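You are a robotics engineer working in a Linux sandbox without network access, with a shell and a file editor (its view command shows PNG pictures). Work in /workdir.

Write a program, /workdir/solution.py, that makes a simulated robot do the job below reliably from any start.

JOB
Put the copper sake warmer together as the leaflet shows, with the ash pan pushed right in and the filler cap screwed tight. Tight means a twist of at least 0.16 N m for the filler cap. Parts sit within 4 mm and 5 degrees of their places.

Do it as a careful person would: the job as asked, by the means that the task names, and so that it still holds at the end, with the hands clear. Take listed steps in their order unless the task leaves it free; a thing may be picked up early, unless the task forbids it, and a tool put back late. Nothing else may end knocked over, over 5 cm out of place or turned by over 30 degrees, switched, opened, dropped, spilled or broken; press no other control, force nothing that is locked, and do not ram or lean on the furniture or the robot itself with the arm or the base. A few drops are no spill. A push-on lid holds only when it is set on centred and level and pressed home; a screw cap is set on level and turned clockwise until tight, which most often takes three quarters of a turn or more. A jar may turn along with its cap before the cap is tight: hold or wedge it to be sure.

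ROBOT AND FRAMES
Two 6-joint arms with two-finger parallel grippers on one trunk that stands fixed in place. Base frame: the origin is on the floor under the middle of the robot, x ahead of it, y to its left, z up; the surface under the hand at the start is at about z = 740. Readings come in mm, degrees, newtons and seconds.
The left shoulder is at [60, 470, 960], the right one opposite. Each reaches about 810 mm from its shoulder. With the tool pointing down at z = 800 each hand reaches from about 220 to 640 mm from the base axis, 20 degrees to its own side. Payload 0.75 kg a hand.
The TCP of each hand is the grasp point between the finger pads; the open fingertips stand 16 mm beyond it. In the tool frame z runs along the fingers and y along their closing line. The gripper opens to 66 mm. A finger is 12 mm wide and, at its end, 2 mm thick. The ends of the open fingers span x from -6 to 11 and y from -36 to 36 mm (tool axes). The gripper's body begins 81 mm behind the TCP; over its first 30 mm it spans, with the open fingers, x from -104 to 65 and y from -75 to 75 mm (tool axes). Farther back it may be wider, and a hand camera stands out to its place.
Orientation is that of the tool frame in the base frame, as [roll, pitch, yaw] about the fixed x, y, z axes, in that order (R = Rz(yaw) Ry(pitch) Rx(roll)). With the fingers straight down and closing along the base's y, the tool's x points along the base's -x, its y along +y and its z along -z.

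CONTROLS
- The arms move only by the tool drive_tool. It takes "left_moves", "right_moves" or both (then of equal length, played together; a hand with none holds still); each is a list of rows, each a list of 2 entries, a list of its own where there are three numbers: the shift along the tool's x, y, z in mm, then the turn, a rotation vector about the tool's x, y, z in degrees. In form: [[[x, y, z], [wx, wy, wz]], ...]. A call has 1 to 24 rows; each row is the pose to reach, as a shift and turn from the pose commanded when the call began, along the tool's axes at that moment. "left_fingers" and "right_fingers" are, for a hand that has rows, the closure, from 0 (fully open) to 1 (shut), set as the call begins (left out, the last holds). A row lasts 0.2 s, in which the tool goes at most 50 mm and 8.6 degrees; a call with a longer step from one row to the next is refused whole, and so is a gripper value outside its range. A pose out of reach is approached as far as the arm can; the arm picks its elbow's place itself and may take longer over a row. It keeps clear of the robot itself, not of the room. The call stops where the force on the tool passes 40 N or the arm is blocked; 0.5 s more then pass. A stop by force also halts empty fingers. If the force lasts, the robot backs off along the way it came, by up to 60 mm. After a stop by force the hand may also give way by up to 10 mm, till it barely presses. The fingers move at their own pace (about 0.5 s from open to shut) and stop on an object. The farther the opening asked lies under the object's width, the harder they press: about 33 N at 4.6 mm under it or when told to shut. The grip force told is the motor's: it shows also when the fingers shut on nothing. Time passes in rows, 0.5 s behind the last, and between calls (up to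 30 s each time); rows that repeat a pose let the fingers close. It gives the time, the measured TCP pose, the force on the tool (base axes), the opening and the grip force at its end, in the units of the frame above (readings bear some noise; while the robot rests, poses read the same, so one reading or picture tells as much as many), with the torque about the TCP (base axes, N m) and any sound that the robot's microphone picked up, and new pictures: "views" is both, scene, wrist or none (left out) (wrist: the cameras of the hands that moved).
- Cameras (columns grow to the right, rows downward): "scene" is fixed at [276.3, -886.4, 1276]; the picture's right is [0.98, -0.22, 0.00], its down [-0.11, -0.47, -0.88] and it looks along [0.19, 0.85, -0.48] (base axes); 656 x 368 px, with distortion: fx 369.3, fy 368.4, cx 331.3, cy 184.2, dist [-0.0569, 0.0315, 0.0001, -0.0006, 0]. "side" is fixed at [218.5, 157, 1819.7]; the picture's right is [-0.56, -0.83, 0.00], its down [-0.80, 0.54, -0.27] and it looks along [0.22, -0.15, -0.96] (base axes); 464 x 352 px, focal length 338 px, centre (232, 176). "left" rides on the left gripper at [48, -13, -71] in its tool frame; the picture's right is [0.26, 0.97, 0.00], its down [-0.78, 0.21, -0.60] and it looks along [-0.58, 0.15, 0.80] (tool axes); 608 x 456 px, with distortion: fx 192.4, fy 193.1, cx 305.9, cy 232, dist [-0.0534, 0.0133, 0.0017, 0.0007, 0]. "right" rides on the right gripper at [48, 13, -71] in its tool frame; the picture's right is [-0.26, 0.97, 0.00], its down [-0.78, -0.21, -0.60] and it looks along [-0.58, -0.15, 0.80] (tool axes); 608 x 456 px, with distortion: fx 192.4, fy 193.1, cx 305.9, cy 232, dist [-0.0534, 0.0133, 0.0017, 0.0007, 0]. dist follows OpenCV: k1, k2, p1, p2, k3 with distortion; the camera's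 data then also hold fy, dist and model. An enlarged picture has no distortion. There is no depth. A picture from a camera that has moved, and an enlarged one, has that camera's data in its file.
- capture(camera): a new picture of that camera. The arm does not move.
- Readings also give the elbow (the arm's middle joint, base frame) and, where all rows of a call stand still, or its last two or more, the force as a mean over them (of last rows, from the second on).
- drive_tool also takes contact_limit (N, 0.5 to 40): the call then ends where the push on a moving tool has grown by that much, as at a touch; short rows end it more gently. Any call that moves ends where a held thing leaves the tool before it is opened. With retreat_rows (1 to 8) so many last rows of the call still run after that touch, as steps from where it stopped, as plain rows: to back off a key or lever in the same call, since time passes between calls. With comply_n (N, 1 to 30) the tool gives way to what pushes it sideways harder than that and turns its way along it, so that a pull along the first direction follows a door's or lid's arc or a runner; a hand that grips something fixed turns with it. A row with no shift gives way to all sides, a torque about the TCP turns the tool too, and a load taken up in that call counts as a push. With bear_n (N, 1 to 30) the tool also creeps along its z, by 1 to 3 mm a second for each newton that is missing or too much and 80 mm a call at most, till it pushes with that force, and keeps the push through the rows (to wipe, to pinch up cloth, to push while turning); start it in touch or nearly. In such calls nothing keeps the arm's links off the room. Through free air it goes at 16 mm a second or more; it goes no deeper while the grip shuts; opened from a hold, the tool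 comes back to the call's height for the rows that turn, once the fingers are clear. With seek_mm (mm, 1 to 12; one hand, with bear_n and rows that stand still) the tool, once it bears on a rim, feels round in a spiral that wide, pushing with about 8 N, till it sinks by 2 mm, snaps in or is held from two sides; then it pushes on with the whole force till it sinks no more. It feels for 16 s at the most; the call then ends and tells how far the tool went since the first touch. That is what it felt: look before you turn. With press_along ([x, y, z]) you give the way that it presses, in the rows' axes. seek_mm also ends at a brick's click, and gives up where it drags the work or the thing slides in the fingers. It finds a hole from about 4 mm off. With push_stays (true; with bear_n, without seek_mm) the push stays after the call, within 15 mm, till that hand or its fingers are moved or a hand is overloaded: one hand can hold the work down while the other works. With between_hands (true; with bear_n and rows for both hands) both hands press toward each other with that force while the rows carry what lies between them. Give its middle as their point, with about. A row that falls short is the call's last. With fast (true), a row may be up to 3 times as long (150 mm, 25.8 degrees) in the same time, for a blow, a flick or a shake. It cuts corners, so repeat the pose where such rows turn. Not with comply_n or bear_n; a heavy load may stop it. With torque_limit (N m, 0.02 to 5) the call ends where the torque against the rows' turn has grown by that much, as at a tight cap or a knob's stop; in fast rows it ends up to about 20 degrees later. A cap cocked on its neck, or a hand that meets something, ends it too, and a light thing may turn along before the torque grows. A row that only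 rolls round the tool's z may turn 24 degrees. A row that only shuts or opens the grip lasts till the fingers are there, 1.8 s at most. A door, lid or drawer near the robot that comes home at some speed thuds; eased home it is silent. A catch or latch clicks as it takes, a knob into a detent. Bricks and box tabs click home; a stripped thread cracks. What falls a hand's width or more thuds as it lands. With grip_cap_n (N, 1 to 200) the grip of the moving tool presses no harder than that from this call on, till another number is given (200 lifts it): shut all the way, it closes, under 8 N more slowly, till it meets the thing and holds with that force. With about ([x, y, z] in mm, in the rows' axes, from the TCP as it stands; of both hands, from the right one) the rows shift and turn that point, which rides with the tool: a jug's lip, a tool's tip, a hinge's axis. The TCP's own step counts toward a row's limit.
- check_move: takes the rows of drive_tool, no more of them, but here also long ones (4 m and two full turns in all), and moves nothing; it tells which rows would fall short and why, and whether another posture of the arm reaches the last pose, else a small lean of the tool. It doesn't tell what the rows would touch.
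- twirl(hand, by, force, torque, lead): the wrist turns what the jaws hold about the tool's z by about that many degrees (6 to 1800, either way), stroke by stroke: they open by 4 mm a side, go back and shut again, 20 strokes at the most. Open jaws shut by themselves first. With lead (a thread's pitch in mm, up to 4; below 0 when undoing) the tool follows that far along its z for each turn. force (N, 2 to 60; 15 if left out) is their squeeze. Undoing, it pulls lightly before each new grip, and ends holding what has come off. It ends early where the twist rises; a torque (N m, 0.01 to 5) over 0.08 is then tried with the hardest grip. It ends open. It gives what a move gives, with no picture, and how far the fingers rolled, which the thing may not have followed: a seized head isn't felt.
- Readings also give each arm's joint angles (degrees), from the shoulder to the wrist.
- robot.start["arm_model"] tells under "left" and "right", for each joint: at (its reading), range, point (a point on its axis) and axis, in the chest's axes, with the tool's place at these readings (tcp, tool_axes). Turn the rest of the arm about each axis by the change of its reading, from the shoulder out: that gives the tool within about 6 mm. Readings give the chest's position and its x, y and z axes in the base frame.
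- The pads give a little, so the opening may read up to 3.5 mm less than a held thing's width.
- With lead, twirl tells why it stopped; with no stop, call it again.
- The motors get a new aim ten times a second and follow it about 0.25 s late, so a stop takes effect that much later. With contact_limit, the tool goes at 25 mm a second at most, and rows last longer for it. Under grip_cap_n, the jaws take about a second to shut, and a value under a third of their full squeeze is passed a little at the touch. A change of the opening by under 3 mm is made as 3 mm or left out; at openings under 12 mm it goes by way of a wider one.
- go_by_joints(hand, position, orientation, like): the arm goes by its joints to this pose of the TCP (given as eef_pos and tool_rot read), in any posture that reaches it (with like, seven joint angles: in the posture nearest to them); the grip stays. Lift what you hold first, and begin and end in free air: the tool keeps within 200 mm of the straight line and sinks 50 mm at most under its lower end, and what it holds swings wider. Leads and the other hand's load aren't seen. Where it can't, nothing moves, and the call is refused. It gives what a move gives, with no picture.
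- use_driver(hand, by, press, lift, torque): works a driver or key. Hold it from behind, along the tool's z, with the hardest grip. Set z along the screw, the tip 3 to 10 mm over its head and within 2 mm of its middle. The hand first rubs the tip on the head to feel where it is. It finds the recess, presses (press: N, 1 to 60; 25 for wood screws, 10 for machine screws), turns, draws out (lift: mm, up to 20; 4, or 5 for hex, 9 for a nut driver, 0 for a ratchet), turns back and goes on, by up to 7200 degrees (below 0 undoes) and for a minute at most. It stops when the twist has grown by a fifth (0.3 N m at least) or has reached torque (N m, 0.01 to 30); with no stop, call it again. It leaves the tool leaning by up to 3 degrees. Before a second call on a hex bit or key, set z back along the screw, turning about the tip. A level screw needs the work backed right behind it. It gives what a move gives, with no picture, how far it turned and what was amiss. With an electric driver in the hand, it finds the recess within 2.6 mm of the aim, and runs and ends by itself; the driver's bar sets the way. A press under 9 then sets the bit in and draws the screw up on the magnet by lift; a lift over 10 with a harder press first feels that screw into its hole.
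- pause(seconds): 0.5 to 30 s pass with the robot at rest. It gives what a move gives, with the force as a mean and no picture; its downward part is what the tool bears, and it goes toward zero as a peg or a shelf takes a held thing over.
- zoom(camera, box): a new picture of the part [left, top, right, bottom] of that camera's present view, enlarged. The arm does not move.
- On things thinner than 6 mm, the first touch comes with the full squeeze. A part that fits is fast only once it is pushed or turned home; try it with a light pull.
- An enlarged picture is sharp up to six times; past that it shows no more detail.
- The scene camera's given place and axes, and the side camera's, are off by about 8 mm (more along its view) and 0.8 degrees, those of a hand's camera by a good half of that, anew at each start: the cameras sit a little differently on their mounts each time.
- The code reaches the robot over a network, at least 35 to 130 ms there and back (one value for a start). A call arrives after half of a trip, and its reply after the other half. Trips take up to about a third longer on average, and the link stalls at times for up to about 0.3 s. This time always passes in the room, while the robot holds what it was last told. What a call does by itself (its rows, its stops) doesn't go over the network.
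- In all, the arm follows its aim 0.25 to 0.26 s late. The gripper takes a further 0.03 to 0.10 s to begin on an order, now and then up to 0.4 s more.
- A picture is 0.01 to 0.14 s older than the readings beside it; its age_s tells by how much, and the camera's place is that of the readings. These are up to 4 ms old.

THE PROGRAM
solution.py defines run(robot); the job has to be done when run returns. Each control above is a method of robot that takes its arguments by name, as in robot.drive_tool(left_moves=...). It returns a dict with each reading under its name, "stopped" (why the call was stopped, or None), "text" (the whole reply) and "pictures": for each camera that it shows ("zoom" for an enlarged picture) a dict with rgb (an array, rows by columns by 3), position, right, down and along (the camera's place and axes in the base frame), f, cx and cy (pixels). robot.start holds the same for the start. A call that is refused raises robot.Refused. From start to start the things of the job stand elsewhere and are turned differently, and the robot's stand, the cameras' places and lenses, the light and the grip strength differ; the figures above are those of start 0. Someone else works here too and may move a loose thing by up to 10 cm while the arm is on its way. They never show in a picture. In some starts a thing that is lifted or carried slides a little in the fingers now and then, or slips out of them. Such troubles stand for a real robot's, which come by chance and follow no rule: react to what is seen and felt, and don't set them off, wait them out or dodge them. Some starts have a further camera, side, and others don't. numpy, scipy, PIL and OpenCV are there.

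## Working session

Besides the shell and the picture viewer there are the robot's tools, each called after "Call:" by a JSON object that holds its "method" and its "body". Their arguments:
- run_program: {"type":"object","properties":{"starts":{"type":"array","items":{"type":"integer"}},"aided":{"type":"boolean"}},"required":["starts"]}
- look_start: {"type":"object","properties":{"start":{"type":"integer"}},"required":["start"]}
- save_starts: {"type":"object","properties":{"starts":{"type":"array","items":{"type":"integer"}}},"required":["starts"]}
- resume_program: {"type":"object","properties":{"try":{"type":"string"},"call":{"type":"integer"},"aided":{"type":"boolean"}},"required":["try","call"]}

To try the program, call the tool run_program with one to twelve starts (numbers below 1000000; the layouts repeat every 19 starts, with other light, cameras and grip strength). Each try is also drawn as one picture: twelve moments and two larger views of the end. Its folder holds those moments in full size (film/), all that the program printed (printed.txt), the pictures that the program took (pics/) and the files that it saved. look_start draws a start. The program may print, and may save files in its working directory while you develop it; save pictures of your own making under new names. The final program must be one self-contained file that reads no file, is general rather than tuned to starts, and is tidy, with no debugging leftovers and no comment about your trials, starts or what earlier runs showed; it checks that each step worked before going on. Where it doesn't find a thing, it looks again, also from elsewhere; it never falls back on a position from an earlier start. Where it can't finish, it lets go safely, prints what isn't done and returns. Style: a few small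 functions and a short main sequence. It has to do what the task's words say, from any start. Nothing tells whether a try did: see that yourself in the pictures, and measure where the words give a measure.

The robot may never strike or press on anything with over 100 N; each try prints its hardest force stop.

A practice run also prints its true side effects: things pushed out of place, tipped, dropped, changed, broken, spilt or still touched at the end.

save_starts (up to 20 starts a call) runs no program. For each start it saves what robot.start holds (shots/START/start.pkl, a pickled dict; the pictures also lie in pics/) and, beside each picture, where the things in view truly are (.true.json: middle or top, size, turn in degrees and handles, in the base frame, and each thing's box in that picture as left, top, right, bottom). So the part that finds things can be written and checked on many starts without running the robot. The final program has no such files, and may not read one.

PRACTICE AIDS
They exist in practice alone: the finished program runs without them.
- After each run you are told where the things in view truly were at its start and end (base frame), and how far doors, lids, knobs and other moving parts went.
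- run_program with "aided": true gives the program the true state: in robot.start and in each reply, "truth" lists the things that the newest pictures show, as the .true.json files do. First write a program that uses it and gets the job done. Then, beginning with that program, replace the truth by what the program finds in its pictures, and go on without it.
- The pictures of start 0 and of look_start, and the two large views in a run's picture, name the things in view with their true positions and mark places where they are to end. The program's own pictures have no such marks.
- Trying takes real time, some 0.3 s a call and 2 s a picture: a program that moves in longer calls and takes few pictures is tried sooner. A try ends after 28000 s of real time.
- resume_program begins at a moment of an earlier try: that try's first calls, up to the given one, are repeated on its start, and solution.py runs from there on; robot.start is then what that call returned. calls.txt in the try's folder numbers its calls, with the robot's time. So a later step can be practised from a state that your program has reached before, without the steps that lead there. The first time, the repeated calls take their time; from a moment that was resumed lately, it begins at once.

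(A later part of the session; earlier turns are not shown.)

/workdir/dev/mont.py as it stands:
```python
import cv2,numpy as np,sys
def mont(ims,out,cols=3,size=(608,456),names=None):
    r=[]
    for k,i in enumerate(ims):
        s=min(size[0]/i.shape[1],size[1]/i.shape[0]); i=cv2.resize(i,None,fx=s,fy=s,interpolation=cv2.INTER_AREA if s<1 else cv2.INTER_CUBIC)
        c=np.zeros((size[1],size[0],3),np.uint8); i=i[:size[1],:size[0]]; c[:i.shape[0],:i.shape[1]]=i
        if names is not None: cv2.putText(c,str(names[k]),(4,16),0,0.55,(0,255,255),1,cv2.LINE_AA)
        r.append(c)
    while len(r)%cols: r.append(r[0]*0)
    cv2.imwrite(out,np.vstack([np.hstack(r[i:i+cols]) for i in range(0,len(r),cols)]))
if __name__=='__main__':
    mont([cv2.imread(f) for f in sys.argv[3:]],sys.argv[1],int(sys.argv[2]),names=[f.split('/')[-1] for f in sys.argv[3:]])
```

Call:
{"method": "run_program", "body": {"starts": [0], "aided": true}}

```text
start 0: the program ran to its end; ended at 37 s after 43 calls; force stops 0; side effects: none; picture: runs/006_start0/film.png
truly, at the start (base frame, mm): copper warmer body middle [568.0, -74.0, 809.0], turned -84.0 degrees; ash pan middle [412.0, 155.0, 755.0], turned -95.0 degrees; iron fire pot middle [546.0, 289.0, 778.0], turned -104.0 degrees; charcoal briquette middle [412.0, 253.0, 763.0], turned -69.0 degrees; snack grill middle [594.0, 175.0, 772.0], turned 5.0 degrees; bath cover middle [380.0, -369.0, 757.0], turned -106.0 degrees; tin beaker middle [607.0, -323.0, 798.0], turned -64.0 degrees; beaker lid middle [387.0, -62.0, 754.0], turned -103.0 degrees; tin beaker middle [611.0, -430.0, 798.0], turned -95.0 degrees; beaker lid middle [411.0, -153.0, 754.0], turned -59.0 degrees; sake thermometer middle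 [629.0, 354.0, 786.0], turned -90.0 degrees; filler cap middle [433.0, 33.0, 749.0], turned -89.0 degrees
truly, at the end (base frame, mm): copper warmer body middle [545.0, -128.0, 809.0], turned -86.0 degrees; ash pan middle [412.0, 155.0, 755.0], turned -95.0 degrees; iron fire pot middle [546.0, 289.0, 778.0], turned -104.0 degrees; charcoal briquette middle [412.0, 253.0, 763.0], turned -69.0 degrees; snack grill middle [594.0, 175.0, 772.0], turned 5.0 degrees; bath cover middle [380.0, -369.0, 757.0], turned -106.0 degrees; tin beaker middle [607.0, -323.0, 798.0], turned -64.0 degrees; beaker lid middle [387.0, -62.0, 754.0], turned -103.0 degrees; tin beaker middle [611.0, -430.0, 798.0], turned -95.0 degrees; beaker lid middle [411.0, -153.0, 754.0], turned -59.0 degrees; sake thermometer middle [629.0, 354.0, 786.0], turned -90.0 degrees; filler cap middle [433.0, 33.0, 749.0], turned -89.0 degrees; sake warmer leaflet middle [803.0, -148.0, 873.0], turned -93.0 degrees
14.2 22.6  4.1] q [33.9 37.   0.  77.9 -4.7 38.2 12.4] w 0.0 st None
    [([568.0, -76.0, 809.0], -84.0)]
right cmd [ 575. -219.  850.] lag [-22.6  65.2  11.7] rot [ 2.4 -1.5  5.6] F [11.9 24.2  5.3] q [33.4 35.6  0.  80.  -3.6 37.1 10.5] w 0.0 st None
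    [([568.0, -79.0, 809.0], -85.0)]
right cmd [ 575. -235.  850.] lag [-24.8  73.4  14.4] rot [ 2.7 -1.8  6.3] F [10.2 25.1  7. ] q [32.6 34.2  0.  82.3 -2.2 35.9  8.2] w 0.0 st None
    [([567.0, -85.0, 809.0], -85.0)]
right cmd [ 575. -251.  850.] lag [-16.4  56.   14.1] rot [ 2.1 -1.4  4.8] F [ 6.3 16.7 10. ] q [29.1 32.7  0.  84.8 -1.2 35.4  5.5] w 0.0 st None
    [([564.0, -115.0, 809.0], -78.0)]
right cmd [ 575. -150.  855.] lag [-1.3  0.2  0.2] rot [ 0.2  0.3 -0.1] F [-11.9  -8.    0.2] q [33.7 41.6  0.  69.5 -7.8 44.9 18.2] w 0.0 st None
    [([564.0, -115.0, 809.0], -78.0)]
right cmd [ 560. -150.  855.] lag [-2.   2.6  0.2] rot [0.1 0.1 0.1] F [-14.7  -9.    0.2] q [33.7 49.2  0.  52.2 -2.4 69.1 14.2] w 0.0 st None
    [([564.0, -115.0, 809.0], -78.0)]
right cmd [ 550. -150.  855.] lag [ -1.3  -1.5 -14.3] rot [-0.8  1.5  0.1] F [18.2 12.1 -3.4] q [33.8 48.8  0.  55.6 -2.3 67.7 14.4] w 0.0 st None
    [([564.0, -115.0, 809.0], -78.0)]
right cmd [ 540. -150.  855.] lag [ -1.6  -1.4 -14.8] rot [-0.7  1.6 -0. ] F [17.5 12.3 -2.5] q [34.4 46.7  0.  59.6 -2.4 65.7 15.1] w 0.0 st None
    [([564.0, -115.0, 809.0], -78.0)]
right cmd [ 530. -150.  855.] lag [  2.4  -2.8 -12.2] rot [-0.4  1.1 -0.7] F [19.2 12.7 -3.1] q [34.7 44.8  0.  62.7 -2.6 64.  16.3] w 0.0 st None
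    [([564.0, -115.0, 809.0], -78.0)]
right cmd [ 520. -150.  855.] lag [ 8.9 -6.  -7.4] rot [ 0.1  0.3 -1.8] F [21.9 12.2 -3.3] q [34.7 42.7  0.  65.9 -3.  62.  17.7] w 0.0 st None
    [([563.0, -116.0, 809.0], -79.0)]
right cmd [ 510. -150.  855.] lag [12.4 -8.7 -4.1] rot [ 0.3 -0.2 -2.2] F [22.9 12.2 -1.3] q [34.9 40.6  0.  69.1 -3.2 60.4 18.4] w 0.0 st None
    [([558.0, -120.0, 809.0], -81.0)]
right cmd [ 500. -150.  855.] lag [ 15.9 -11.2  -1.9] rot [ 0.4 -0.5 -2.5] F [22.4 11.8 -0.8] q [35.2 38.9  0.  71.8 -3.4 59.1 19.1] w 0.0 st None
    [([554.0, -122.0, 810.0], -82.0)]
right cmd [ 490. -150.  855.] lag [ 18.  -13.3   0.1] rot [ 0.4 -0.8 -2.6] F [21.8  9.8  1.8] q [35.6 37.1  0.  74.8 -3.9 57.8 20. ] w 0.0 st None
    [([548.0, -127.0, 809.0], -85.0)]
right cmd [ 480. -150.  855.] lag [ 18.6 -14.    0.2] rot [ 0.4 -0.7 -2.5] F [20.9  9.1  0.9] q [36.1 35.6  0.  77.5 -3.9 56.7 20.5] w 0.0 st None
    [([543.0, -127.0, 813.0], -85.0)]
```

```bash
cd /workdir; cat > dev/vis.py <<'E'
import numpy as np, cv2
from scipy.spatial import ConvexHull
from scipy.spatial.transform import Rotation
inv=np.linalg.inv; norm=np.linalg.norm
def rot(v): return Rotation.from_rotvec(np.radians(v)).as_matrix()
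def rotvec(R): return np.degrees(Rotation.from_matrix(R[:3,:3]).as_rotvec())
def pose(p=(0,0,0),w=(0,0,0)):
    T=np.eye(4); T[:3,:3]=rot(w); T[:3,3]=p; return T
def apply(T,P): return np.asarray(P,float)@T[:3,:3].T+T[:3,3]
def nudge(d): return pose(d[:3],d[3:])
def gap(A,B):
    D=inv(A)@B; return np.r_[D[:3,3],rotvec(D)]

class Shape:
    def __init__(s,step=3.0):
        s.step=step; s.edges=np.zeros((0,6)); s.drums=[]; s.solids=[]; s.corners=np.zeros((0,3))
    def line(s,*pts):
        for a,b in zip(np.array(pts,float),np.array(pts[1:],float)):
            n=int(norm(b-a)/s.step+1.37); t=(np.arange(n)[:,None]+.5)/n
            s.edges=np.vstack([s.edges,np.c_[a+t*(b-a),np.tile((b-a)/norm(b-a),(n,1))]])
        return s
    def ring(s,r,z,x=0,y=0):
        n=max(12,int(2*np.pi*r/s.step+.37)); a=np.arange(n)*2*np.pi/n; c,d=np.cos(a),np.sin(a)
        s.edges=np.vstack([s.edges,np.c_[x+r*c,y+r*d,z+0*a,-d,c,0*a]]); return s
    def rect(s,x0,x1,y0,y1,z): return s.line((x0,y0,z),(x1,y0,z),(x1,y1,z),(x0,y1,z),(x0,y0,z))
    def panel(s,x0,x1,y,z0,z1): return s.line((x0,y,z0),(x1,y,z0),(x1,y,z1),(x0,y,z1),(x0,y,z0))
    def solid(s,pts):
        s.corners=np.vstack([s.corners,pts])
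        s.solids.append(np.unique(ConvexHull(pts).equations.round(4),axis=0)); return s
    def block(s,x0,x1,y0,y1,z0,z1): return s.solid([(x,y,z) for x in(x0,x1) for y in(y0,y1) for z in(z0,z1)])
    def box(s,x0,x1,y0,y1,z0,z1,foot=True):
        for x in(x0,x1):
            for y in(y0,y1): s.line((x,y,z0),(x,y,z1))
        if foot: s.rect(x0,x1,y0,y1,z0)
        return s.rect(x0,x1,y0,y1,z1).block(x0,x1,y0,y1,z0,z1)
    def drum(s,r,z0,z1,x=0,y=0):
        s.drums.append((x,y,r,z0,z1)); a=np.arange(24)*np.pi/12
        return s.solid(np.vstack([np.c_[x+r*np.cos(a),y+r*np.sin(a),z+0*a] for z in(z0,z1)]))
    def outline(s,eye):
        E=[s.edges]
        for x,y,r,z0,z1 in s.drums:
            d=np.hypot(eye[0]-x,eye[1]-y)
            if d>r:
                n=int((z1-z0)/s.step+1.37); z=z0+(np.arange(n)+.5)/n*(z1-z0)
                for a in np.arctan2(eye[1]-y,eye[0]-x)+np.array([1,-1])*np.arccos(r/d):
                    E.append(np.c_[x+r*np.cos(a)+0*z,y+r*np.sin(a)+0*z,z,0*z,0*z,1+0*z])
        return np.vstack(E)
    def hides(s,P,eye,margin=-0.15):
        out=np.zeros(len(P),bool)
        for planes in s.solids:
            a=P@planes[:,:3].T+planes[:,3]-margin; b=planes[:,:3]@eye+planes[:,3]-margin
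            t=a/(a-b+1e-12)
            enter=np.where(a>0,np.where(b>0,2,t),0).max(1); leave=np.where((b>0)&(a<=0),t,1).min(1)
            out|=enter<leave
        return out

class View:
    def __init__(s,p):
        s.rgb=p['rgb']; s.p=p
        s.f=np.array([p['f'],p.get('fy',p['f'])]); s.c=np.array([p['cx'],p['cy']]); s.k=p.get('dist',np.zeros(5))
        u,_,vt=np.linalg.svd(np.c_[p['right'],p['down'],p['along']])
        s.T=pose(p['position']); s.T[:3,:3]=u@vt
        s.size=np.array(s.rgb.shape[1::-1])
        s.tone=cv2.GaussianBlur(np.log(s.rgb.astype(np.float32)+25),(0,0),0.8)
    def pixels(s,P):
        z=np.maximum(P[...,2],1); x,y=P[...,0]/z,P[...,1]/z
        k1,k2,p1,p2,_=s.k; r=x*x+y*y; g=1+k1*r+k2*r*r
        return np.stack([x*g+2*p1*x*y+p2*(r+2*x*x),y*g+p1*(r+2*y*y)+2*p2*x*y],-1)*s.f+s.c
    def sample(s,img,U):
        U=U.astype(np.float32)
        return cv2.remap(img,U[...,0],U[...,1],cv2.INTER_LINEAR,borderMode=cv2.BORDER_REPLICATE)
def visible(view,shape,T,others=()):
    eye=inv(T)[:3,3]; E=shape.outline(eye); P=apply(T,E[:,:3]); U=view.pixels(P)
    ok=(P[:,2]>15)&(U>3).all(1)&(U<view.size-4).all(1)
    ok[ok]&=~shape.hides(E[ok,:3],eye)
    for o,To,m in others:
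        Ti=inv(To); ok[ok]&=~o.hides(apply(Ti,P[ok]),Ti[:3,3],m)
    return E,ok
def normals(view,E,T):
    U=view.pixels(apply(T,E[:,:3])); t=view.pixels(apply(T,E[:,:3]+.1*E[:,3:]))-U
    t/=norm(t,axis=1)[:,None]+1e-9
    return U,t[:,::-1]*[1,-1],t
def profiles(view,U,n,t,R):
    s=np.arange(-R-2,R+3)[None,:,None]
    pr=sum(view.sample(view.tone,U[:,None]+s*n[:,None]+k*t[:,None]) for k in(-1.5,0,1.5))/3
    return norm(pr[:,2:]-pr[:,:-2],axis=2)/2
def peaks(g,R,sigma):
    m=g[:,1:-1]; a,b=g[:,:-2],g[:,2:]
    top=(m>=a)&(m>b)
    at=np.arange(-R,R+1)+np.where(top,.5*(a-b)/np.minimum(a-2*m+b,-1e-9),0)
    w=top*m**2/(m**2+0.035**2)
    return at,w
def fit(views,shape,T,sd,others=(),scales=(8,5,3,2,1.2,.8,.6),prior=None):
    T0=T if prior is None else prior; W=np.diag(1/np.array(sd,float)**2); info={}
    for sg in scales:
        H=W.copy(); b=W@gap(T,T0); data=[]; good=tot=0
        for v in views:
            E,ok=visible(v,shape,T,others); E=E[ok]
            if not len(E): continue
            U,n,t=normals(v,E,T); R=int(2.5*sg)+2
            at,w=peaks(profiles(v,U,n,t,R),R,sg)
            J=np.stack([((v.pixels(apply(T@nudge(d),E[:,:3]))-U)*n).sum(1)/.01 for d in np.eye(6)*.01],1)
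            data.append((at,w,J))
        if not data: return T,dict(score=0,n=0)
        d=np.zeros(6)
        for it in range(4):
            Hh=H.copy(); bb=b.copy(); good=[]
            for at,w,J in data:
                r=at-(J@d)[:,None]; k=w*np.exp(-.5*(r/sg)**2); S=k.sum(1)
                tgt=(k*at).sum(1)/(S+1e-9); wt=S/(S+.25)/(sg*sg*4)
                Hh+=J.T@(J*wt[:,None]); bb+=J.T@(wt*tgt); good.append((w*np.exp(-.5*(r/1.0)**2)).max(1))
            d=np.linalg.solve(Hh,bb)
        T=T@nudge(d)
    good=np.concatenate(good)
    return T,dict(score=good.mean(),n=len(good),sd=np.sqrt(np.diag(inv(Hh))),H=Hh)
def slide(view,shape,T,R,others=(),blur=2.0):
    E,ok=visible(view,shape,T,others); E=E[ok]
    if len(E)<5: return T
    U,n,t=normals(view,E,T)
    g=cv2.GaussianBlur(view.tone,(0,0),blur); gx=cv2.Sobel(g,-1,1,0)/8; gy=cv2.Sobel(g,-1,0,1)/8
    a=(gx*gx-gy*gy).sum(2); b=2*(gx*gy).sum(2); m=(gx*gx+gy*gy).sum(2)+0.015**2
    F=np.pad(np.dstack([a/m,b/m]),((R,R),(R,R),(0,0))); S=np.zeros((2*R+1,2*R+1),np.float32)
    for (x,y),(c,d) in zip(U.round().astype(int),n): S+=F[y:y+2*R+1,x:x+2*R+1]@np.float32([c*c-d*d,2*c*d])
    y,x=np.unravel_index(S.argmax(),S.shape)
    u=(U.mean(0)-view.c)/view.f; a=np.r_[u,1]; b=np.r_[u+np.array([x-R,y-R])/view.f,1]
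    w=np.cross(a/norm(a),b/norm(b))
    return pose(w=np.degrees(w))@T
def draw(view,items,others=(),k=1,gain=0.6):
    im=(255*(view.rgb[:,:,::-1]/255.)**gain).astype(np.uint8); im=cv2.resize(im,None,fx=k,fy=k,interpolation=cv2.INTER_CUBIC)
    for shape,T in items:
        E,ok=visible(view,shape,T,others); U=view.pixels(apply(T,E[ok,:3]))
        for u in (U+.5)*k-.5: cv2.circle(im,tuple((u*16).round().astype(int)),12,(0,255,0),-1,cv2.LINE_AA,4)
    return im
E
cat > dev/models.py <<'E'
from vis import *
D=dict(
body=dict(L=130,W=70,H=120,bx0=-10,bx1=122,by=62,hx=-75,hr=29.5,lx=21,ly=48,lr=3.5,s0=-109,s1=-41,sz0=10,sz1=38,nx=160,nr=11,cr=15,cz0=118,cz1=122,p0=20,p1=84,pz0=40,pz1=76),
pan=dict(w=32,y1=74,y0=-20,h=25,t=3,pw=40,pt=3,pz0=0,ph=31,hw=7,hy=-73,hz0=4,hz1=28),
pot=dict(r=28,ri=23,h=76,r0=27.3),
briq=dict(r=22,h=46,hr=2.8,R=12.5),
grill=dict(a=27,b=56,h=64,z0=56,ia=20,ib=44,lx=21,ly=48,lr=2.5),
cover=dict(a=69,b=67,z0=6,z1=10,x1=-31,x2=31,hy=24,hr=25.5,tx=36,ty=-32,tr=3.5,k0=-37,k1=7,ky0=-34,ky1=-20,kh=34),
beaker=dict(r=24,ri=20.5,h=116),
lid=dict(r=25,z0=6,z1=10,rt=22,zt=12,kr=7,kz=27,kt=5.5,h=29),
cap=dict(r=16,zt=16.5,rt=13.5,h=19),
therm=dict(r=18,z0=70,z1=82,rt=16,h=84,sr=2),
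)
def body(L,W,H,bx0,bx1,by,hx,hr,lx,ly,lr,s0,s1,sz0,sz1,nx,nr,cr,cz0,cz1,p0,p1,pz0,pz1):
    s=Shape(4).box(-L,L,-W,W,0,H).rect(bx0,bx1,-by,by,H).ring(hr,H,hx).panel(s0,s1,-W,sz0,sz1).panel(p0,p1,-W,pz0,pz1)
    for x in(-lx,lx):
        for y in(-ly,ly): s.ring(lr,H,hx+x,y)
    return s.drum(nr,95,137,nx).ring(nr-1,138,nx).drum(cr,cz0,cz1,nx).ring(cr,cz0,nx).ring(cr,cz1,nx).block(L,nx+13,-12,12,70,95)
def pan(w,y1,y0,h,t,pw,pt,pz0,ph,hw,hy,hz0,hz1):
    return Shape().box(-w,w,y0,y1,0,h).rect(t-w,w-t,y0+t,y1-t,h).box(-pw,pw,y0-pt,y0,pz0,ph).box(-hw,hw,hy,y0-pt,hz0,hz1)
def pot(r,ri,h,r0): return Shape().drum(r,0,h).ring(r,h-.7).ring(ri,h).ring(r0,0)
def briq(r,h,hr,R): return Shape().drum(r,0,h).ring(r,h).ring(r,0).ring(hr,h)
def grill(a,b,h,z0,ia,ib,lx,ly,lr):
    s=Shape().box(-a,a,-b,b,z0,h).rect(-ia,ia,-ib,ib,h)
    for x in(-lx,lx):
        for y in(-ly,ly): s.drum(lr,0,z0,x,y).ring(lr,0,x,y)
    return s
def cover(a,b,z0,z1,x1,x2,hy,hr,tx,ty,tr,k0,k1,ky0,ky1,kh):
    return Shape().box(-a,a,-b,b,z0,z1).ring(hr,z1,x1,hy).ring(hr,z1,x2,hy).ring(tr,z1,tx,ty).box(k0,k1,ky0,ky1,z1,kh)
def beaker(r,ri,h): return Shape().drum(r,0,h).ring(r,h-.5).ring(ri,h).ring(r,0.5)
def lid(r,z0,z1,rt,zt,kr,kz,kt,h): return Shape(2).drum(r,z0,z1).ring(r,z0).ring(r,z1).ring(rt,zt).drum(kr,zt,kz).ring(kr,zt).ring(kt,h)
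def cap(r,zt,rt,h): return Shape(2).drum(r,0,zt).ring(r,0).ring(r,zt).ring(rt,h)
def therm(r,z0,z1,rt,h,sr): return Shape(2).drum(r,z0,z1).ring(r,z0).ring(r,z1).ring(rt,h).drum(sr,45,z0)
def make(n,d=None): return globals()[n](**(d or D[n]))
E
cat > dev/m1.py <<'E'
import sys,pickle; sys.path.insert(0,'/workdir/dev')
from models import *
from mont import mont
np.set_printoptions(precision=1,suppress=True,linewidth=200)
L=pickle.load(open('/workdir/runs/004_start0/log.pkl','rb'))
idx={l.split()[0]:int(l.split()[1]) for l in open('/workdir/runs/004_start0/printed.txt') if 'cmd' in l}
def tp(x,y,yaw,z=740): return pose((x,y,z),(0,0,yaw))
TR=dict(body=tp(568,-74,-84)@pose((-22.5,0,0)),pan=tp(412,155,-95),pot=tp(546,289,0),briq=tp(412,253,0),grill=tp(594,175,5),cover=tp(380,-369,-106),beak=tp(607,-323,0),lid=tp(411,-153,0),cap=tp(433,33,0),th=tp(629,354,0,744))
TR['neck']=TR['body']
NM=dict(beak='beaker',th='therm',neck='body')
if __name__=='__main__':
    ims=[];names=[];out={}
    for k,i in idx.items():
        n=k[:-1]; S=make(NM.get(n,n)); z=View(L[i][2]['pictures']['zoom']); w=View(list(L[i-1][2]['pictures'].values())[0])
        T0=inv(w.T)@TR[n]
        T=slide(w,S,T0,25,blur=1.5)
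        T,f=fit([w],S,T,[10,10,10,4,4,4],scales=(4,3,2,1.5))
        T,f=fit([z],S,T,[10,10,10,4,4,4],scales=(8,8,5,5,3,3,2))
        print(k,gap(T0,T),f['score']); out[k]=T
        ims.append(draw(z,[(S,T)])); names.append(k)
    pickle.dump(out,open('/workdir/dev/m1.pkl','wb'))
    for j,c in enumerate('abc'): mont(ims[j*9:j*9+9],f'/workdir/pics/{c}.png',3,names=names[j*9:j*9+9])
E
time python3 dev/m1.py
```

```text
pan1 [  5.4 -11.7  11.2  -1.5   1.3   3.1] 0.6620865766368089
pan2 [-5.5  6.8 -4.5  0.9  2.9  8.4] 0.2669127723877415
pan3 [ -8.5 -10.3  -0.5  -0.7  -2.8   3.5] 0.5164870613695174
briq1 [-3.2  2.7  3.2 -2.4  0.9  0.6] 0.6677936166481877
pot1 [ 0.2 -7.7  4.  -4.8 -2.3  0.1] 0.68630735207934
pot2 [-2.9  7.5  1.9 -3.   1.5  2.4] 0.7264054731148545
th1 [-6.   8.  -0.5 -2.4  0.2  4.1] 0.6095847125486096
th2 [-3.2 -3.1  5.  -2.4 -0.   0.1] 0.7817538205974247
grill1 [-2.1  4.6 -7.9  0.4  1.6  3.1] 0.3669426441166199
grill2 [8.  8.3 0.7 3.2 0.2 5.6] 0.36166256248920897
grill3 [-12.4   8.6  -1.6  -2.9   2.3   3.4] 0.45286384780523714
body1 [ 4.3 -5.4 12.7 -1.3 -3.2  1. ] 0.4702175463550202
body2 [  0.2 -11.8   7.1  -2.7  -0.8   1.4] 0.47039896682815213
body3 [-20.9  10.3  -8.5  -0.4   0.8   6.1] 0.5141402545207862
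cap1 [-2.4  7.   1.1 -2.7  0.5  1.9] 0.4884090320066116
cover1 [-5.4 -3.1  2.3  0.4  1.2 -0.9] 0.5255853681137493
cover2 [ 3.6  4.7  2.   0.7  0.5 -1.8] 0.48204560119648837
cover3 [ 0.2 -5.8 -5.  -0.3 -0.3 -1.2] 0.42542399248961743
beak1 [-1.5  6.9  2.7  1.9 -0.1  0.6] 0.7298245467675634
beak2 [-0.9  0.6  1.   1.4 -1.5 -0.4] 0.6171856157729249
lid1 [-5.6 -4.7 -1.3  0.4  0.  -1.1] 0.41352941892776257
neck1 [-9.5 -1.3 15.1  2.1  3.1  1.8] 0.3632192757629929
body4 [-12.5  -2.7   7.3   0.1  -0.3   1. ] 0.5258413949391578
body5 [-8.7 -2.7  1.2 -0.6  0.2 -0.3] 0.539018275729809
body6 [ -5.2  13.6 -11.2   2.1   2.2   5. ] 0.49877008658401994
real	0m2.114s
user	0m1.961s
sys	0m0.272s
```

View /workdir/pics/b.png

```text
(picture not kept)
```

```bash
cd /workdir; cat > dev/calib.py <<'E'
from vis import *
def calibrate(build,dims,fixed,obs,scales=(8,8,6,5,4,3,3,2,2,1.5,1.5,1.2,1,1),sd0=3.0,psd=(10,10,10,4,4,4)):
    """obs: list of [views,T,others]"""
    d0=dict(dims); dims=dict(dims); free=[k for k in dims if k not in fixed]; nf=len(free); N=nf+6*len(obs)
    for sg in scales:
        S=build(**dims); P=[]
        for k in free:
            for e in(.01,-.01):
                Sk=build(**{**dims,k:dims[k]+e})
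                if len(Sk.edges)==len(S.edges) and len(Sk.outline(np.array([999,0,0.])))==len(S.outline(np.array([999,0,0.]))): break
            P.append((Sk,e))
        data=[]
        for j,(views,T,others) in enumerate(obs):
            eye=inv(T)[:3,3]
            for v in views:
                s=sg*min(1,v.f[0]/400) if sg>1.5 else sg
                s=max(s,.8)
                E,ok=visible(v,S,T,others)
                if ok.sum()<5: continue
                U,n,t=normals(v,E[ok],T); R=int(2.5*s)+2
                at,w=peaks(profiles(v,U,n,t,R),R,s)
                J=np.zeros((ok.sum(),N))
                for i,(Sk,e) in enumerate(P):
                    Ek=Sk.outline(eye)
                    if len(Ek)==len(E): J[:,i]=((v.pixels(apply(T,Ek[ok,:3]))-U)*n).sum(1)/e
                for i,d in enumerate(np.eye(6)*.01): J[:,nf+6*j+i]=((v.pixels(apply(T@nudge(d),E[ok,:3]))-U)*n).sum(1)/.01
                data.append((at,w,J,s))
        x=np.zeros(N)
        for it in range(4):
            H=np.diag(np.r_[[1/sd0**2]*nf,np.tile(1/np.array(psd,float)**2,len(obs))]); b=np.zeros(N); b[:nf]=[(d0[k]-dims[k])/sd0**2 for k in free]; good=[]
            for at,w,J,s in data:
                r=at-(J@x)[:,None]; k=w*np.exp(-.5*(r/s)**2); Ss=k.sum(1)
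                tgt=(k*at).sum(1)/(Ss+1e-9); wt=Ss/(Ss+.25)/(s*s)
                H+=J.T@(J*wt[:,None]); b+=J.T@(wt*tgt); good.append((w*np.exp(-.5*r**2)).max(1).mean())
            x=np.linalg.solve(H,b)
        for i,k in enumerate(free): dims[k]+=x[i]
        for j,o in enumerate(obs): o[1]=o[1]@nudge(x[nf+6*j:nf+6*j+6])
    sd=np.sqrt(np.diag(inv(H)))
    print(' '.join(f'{k}={dims[k]:.2f}({sd[i]:.2f})' for i,k in enumerate(free)),np.round(good,2))
    return dims
E
cat > dev/m2.py <<'E'
from m1 import *
from calib import calibrate
out=pickle.load(open('/workdir/dev/m1.pkl','rb'))
D['body'].update(bx0=-15,s0=-113,s1=-39,p0=17,p1=81,pz0=50,pz1=88,ly=50,lx=21,by=60,bx1=120)
D['cover'].update(ty=-36,k0=-42,k1=2,hr=25,x1=-30,x2=30)
D['grill'].update(ia=18,ib=42)
FIX=dict(body=['W'],pan=['pw','pz0'],pot=['r'],briq=['r'],grill=['b'],cover=['a','kh'],beaker=['r'],lid=['r','h'],cap=['rt'],therm=['r','h'])
ims=[];names=[]
for n in D:
    ks=[k for k in idx if NM.get(k[:-1],k[:-1])==n]
    obs=[]
    for k in ks:
        i=idx[k]; z=View(L[i][2]['pictures']['zoom']); w=View(list(L[i-1][2]['pictures'].values())[0])
        T=out[k]
        if k in('pan2','grill2','grill1','neck1'):
            best=None; S=make(n)
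            rng=np.random.default_rng(0)
            for tr in range(25):
                T=slide(z,S,out[k]@nudge(rng.normal(size=6)*[4,4,4,2,2,3]),40)
                T,f=fit([z],S,T,[10,10,10,4,4,4],scales=(8,8,5,5,3,3,2))
                if best is None or f['score']>best[0]: best=f['score'],T
            T=best[1]
        obs.append([[z],T,()])
    print(n,end=': '); d=calibrate(globals()[n],D[n],FIX[n],obs)
    for k,o in zip(ks,obs): ims.append(draw(o[0][0],[(make(n,d),o[1])])); names.append(k); out[k]=o[1]
pickle.dump(out,open('/workdir/dev/m2.pkl','wb'))
for j,c in enumerate('abc'): mont(ims[j*9:j*9+9],f'/workdir/pics/{c}.png',3,names=names[j*9:j*9+9])
E
cd dev; time python3 m2.py
```

```text
body: L=125.52(0.08) H=119.23(0.13) bx0=-12.50(0.09) bx1=116.64(0.10) by=61.81(0.04) hx=-72.08(0.09) hr=28.72(0.05) lx=22.05(0.07) ly=49.97(0.06) lr=3.47(0.04) s0=-108.33(0.12) s1=-37.30(0.14) sz0=1.24(0.07) sz1=32.50(0.11) nx=163.20(0.11) nr=11.71(0.06) cr=16.28(0.07) cz0=120.95(0.20) cz1=120.97(0.20) p0=18.71(0.20) p1=75.07(0.21) pz0=44.20(0.15) pz1=76.89(0.18) [0.7 0.8 0.6 0.4 0.7 0.9 0.8]
pan: w=31.38(0.05) y1=70.56(1.67) y0=-23.06(1.66) h=28.85(0.10) t=0.05(0.04) pt=0.04(0.04) ph=29.26(0.11) hw=6.33(0.04) hy=-66.57(1.66) hz0=3.41(0.19) hz1=25.09(0.16) [0.7 0.7 0.7]
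pot: ri=23.21(0.04) h=76.00(2.76) r0=27.30(3.00) [0.8 0.8]
briq: h=43.54(0.38) hr=2.87(0.06) R=12.50(3.00) [0.8]
grill: a=26.68(0.05) h=61.39(0.16) z0=51.43(0.16) ia=21.52(0.05) ib=44.74(0.05) lx=22.21(0.05) ly=49.94(0.06) lr=2.75(0.02) [0.5 0.5 0.8]
cover: b=66.50(0.05) z0=10.53(0.13) z1=10.69(0.13) x1=-32.42(0.08) x2=32.76(0.09) hy=23.86(0.06) hr=24.58(0.04) tx=36.91(0.12) ty=-35.29(0.12) tr=-0.00(0.08) k0=-42.38(0.12) k1=-1.74(0.14) ky0=-35.21(0.08) ky1=-22.37(0.08) [0.9 0.8 0.8]
beaker: ri=24.01(0.04) h=112.71(0.39) [0.8 0.7]
lid: z0=7.01(0.09) z1=11.05(0.07) rt=22.94(0.03) zt=13.01(0.07) kr=6.97(0.04) kz=27.00(3.00) kt=5.95(0.05) [0.9]
cap: r=15.46(0.03) zt=15.54(0.13) h=17.56(0.14) [0.8]
therm: z0=68.33(0.10) z1=83.97(0.06) rt=17.92(0.04) sr=2.24(0.08) [0.6 0.6]
real	0m7.898s
user	0m8.902s
sys	0m0.339s
```

View /workdir/pics/a.png

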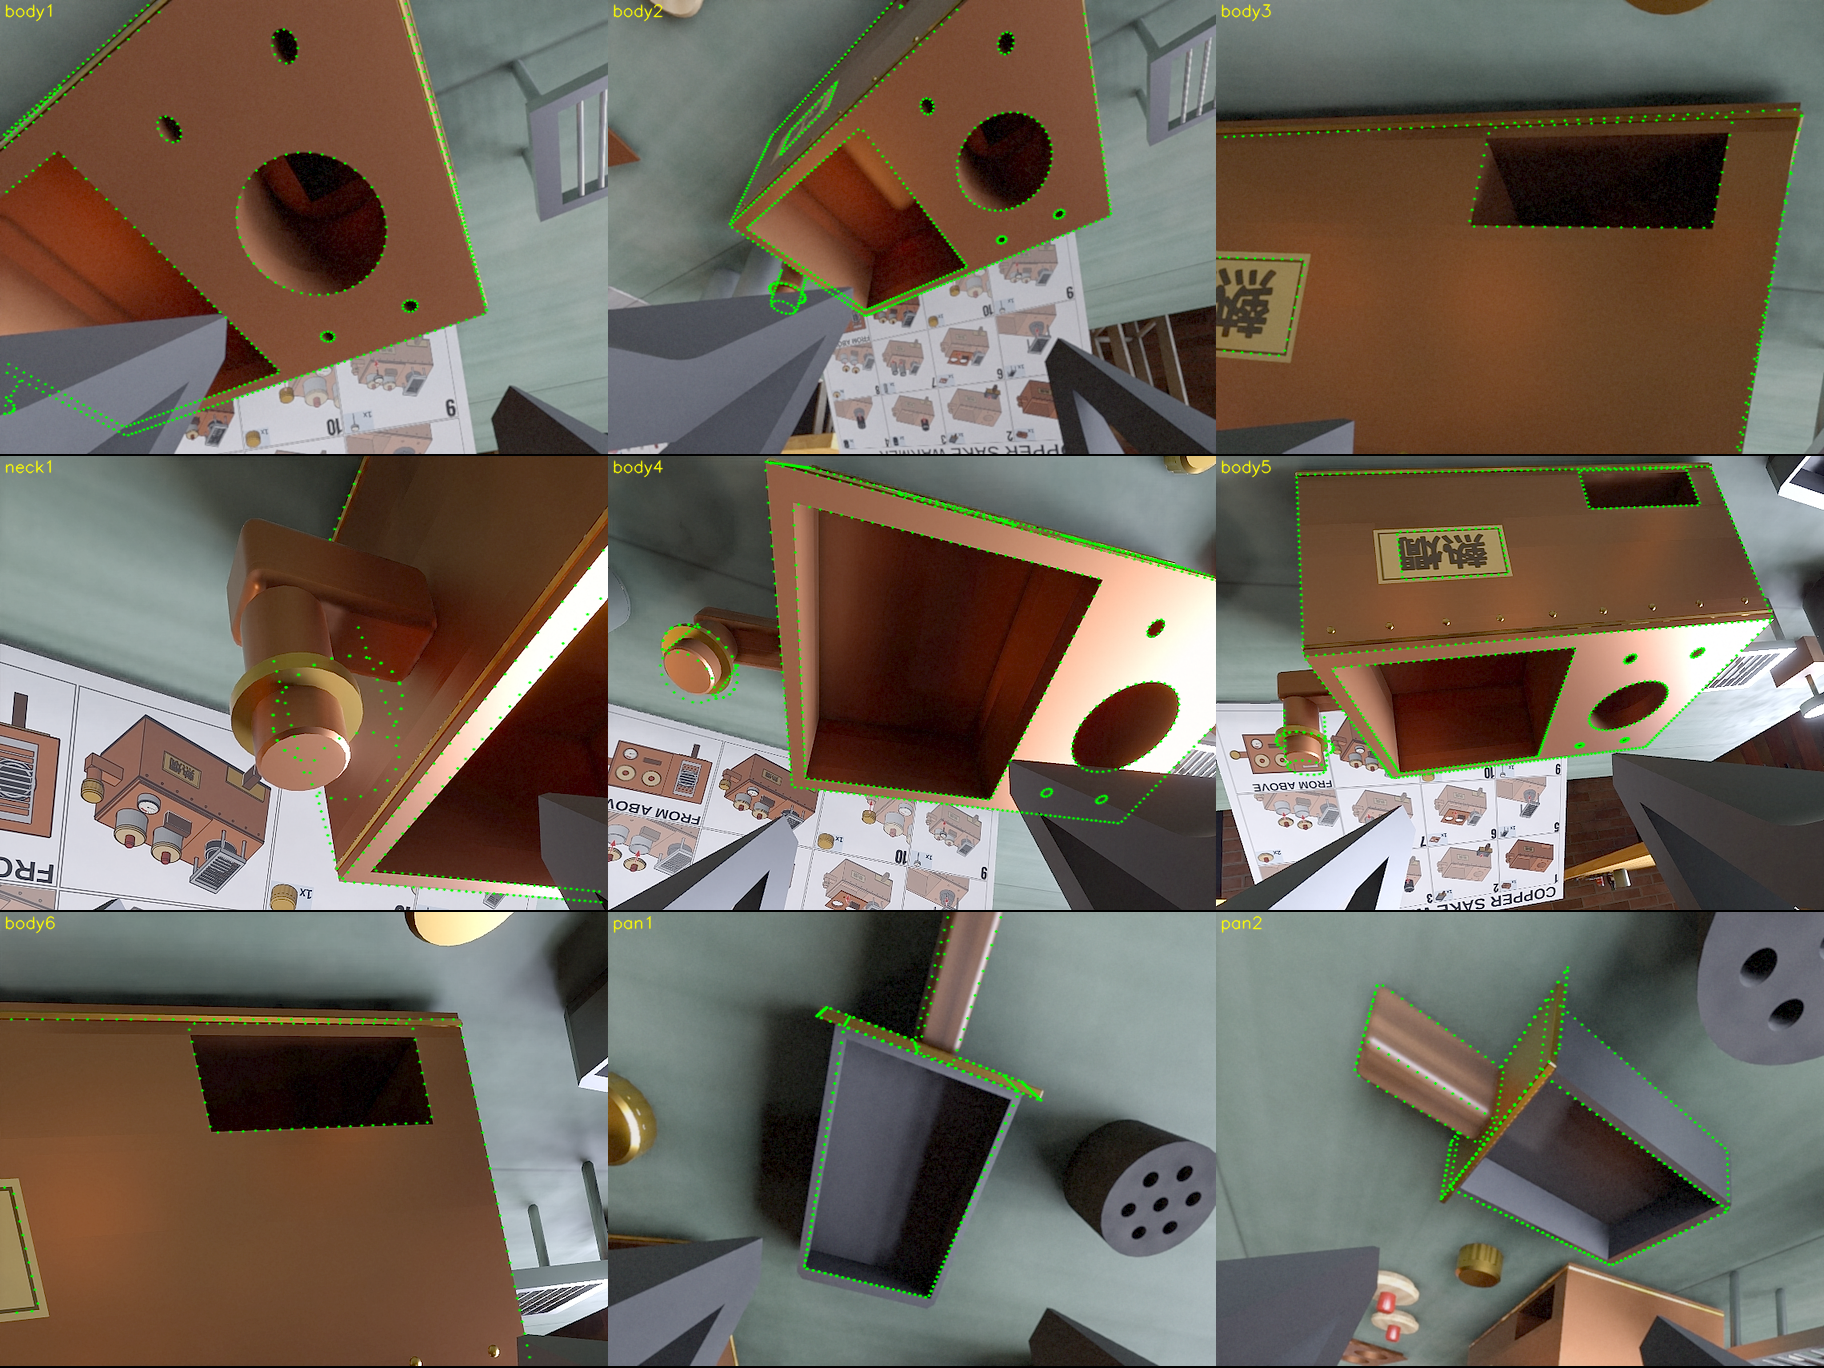

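```bash
cd /workdir/dev; cat > rect.py <<'E'
from vis import *
def rectify(v,T,o,ex,ey,xr,yr,k=3,gain=.5,grid=10):
    X,Y=np.meshgrid(np.arange(xr[0],xr[1],1/k),np.arange(yr[1],yr[0],-1/k))
    P=np.array(o,float)+X[...,None]*np.array(ex)+Y[...,None]*np.array(ey)
    im=v.sample(v.rgb,v.pixels(apply(T,P)))[:,:,::-1]; im=(255*(im/255.)**gain).astype(np.uint8).copy()
    for x in range(int(np.ceil(xr[0]/grid))*grid,xr[1],grid):
        for y in range(int(np.ceil(yr[0]/grid))*grid,yr[1],grid):
            u,w=round((x-xr[0])*k),round((yr[1]-y)*k); cv2.drawMarker(im,(u,w),(0,255,0),cv2.MARKER_CROSS,3,1)
            if y<yr[0]+grid and x%(2*grid)==0: cv2.putText(im,str(x),(u-10,im.shape[0]-3),0,.35,(0,255,255),1)
            if x<xr[0]+grid: cv2.putText(im,str(y),(1,w+4),0,.35,(0,255,255),1)
    return im
E
cat > m3.py <<'E'
from m1 import *
from rect import *
out=pickle.load(open('m2.pkl','rb'))
Z=lambda k:View(L[idx[k]][2]['pictures']['zoom'])
X,Y,Zz=np.eye(3)
a=[rectify(Z('body5'),out['body5'],(0,-70,0),X,Zz,(-140,190),(-20,145),2.7),rectify(Z('body5'),out['body5'],(0,0,0),X,Zz,(-140,190),(-20,145),2.7),
rectify(Z('body6'),out['body6'],(0,-70,0),X,Zz,(-135,-25),(-15,40),8.1),rectify(Z('body4'),out['body4'],(0,0,119.2),X,Y,(-140,190),(-82,83),2.7)]
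mont(a,'../pics/a.png',2,size=(891,446))
E
python3 m3.py
```

```text
(no output)
```

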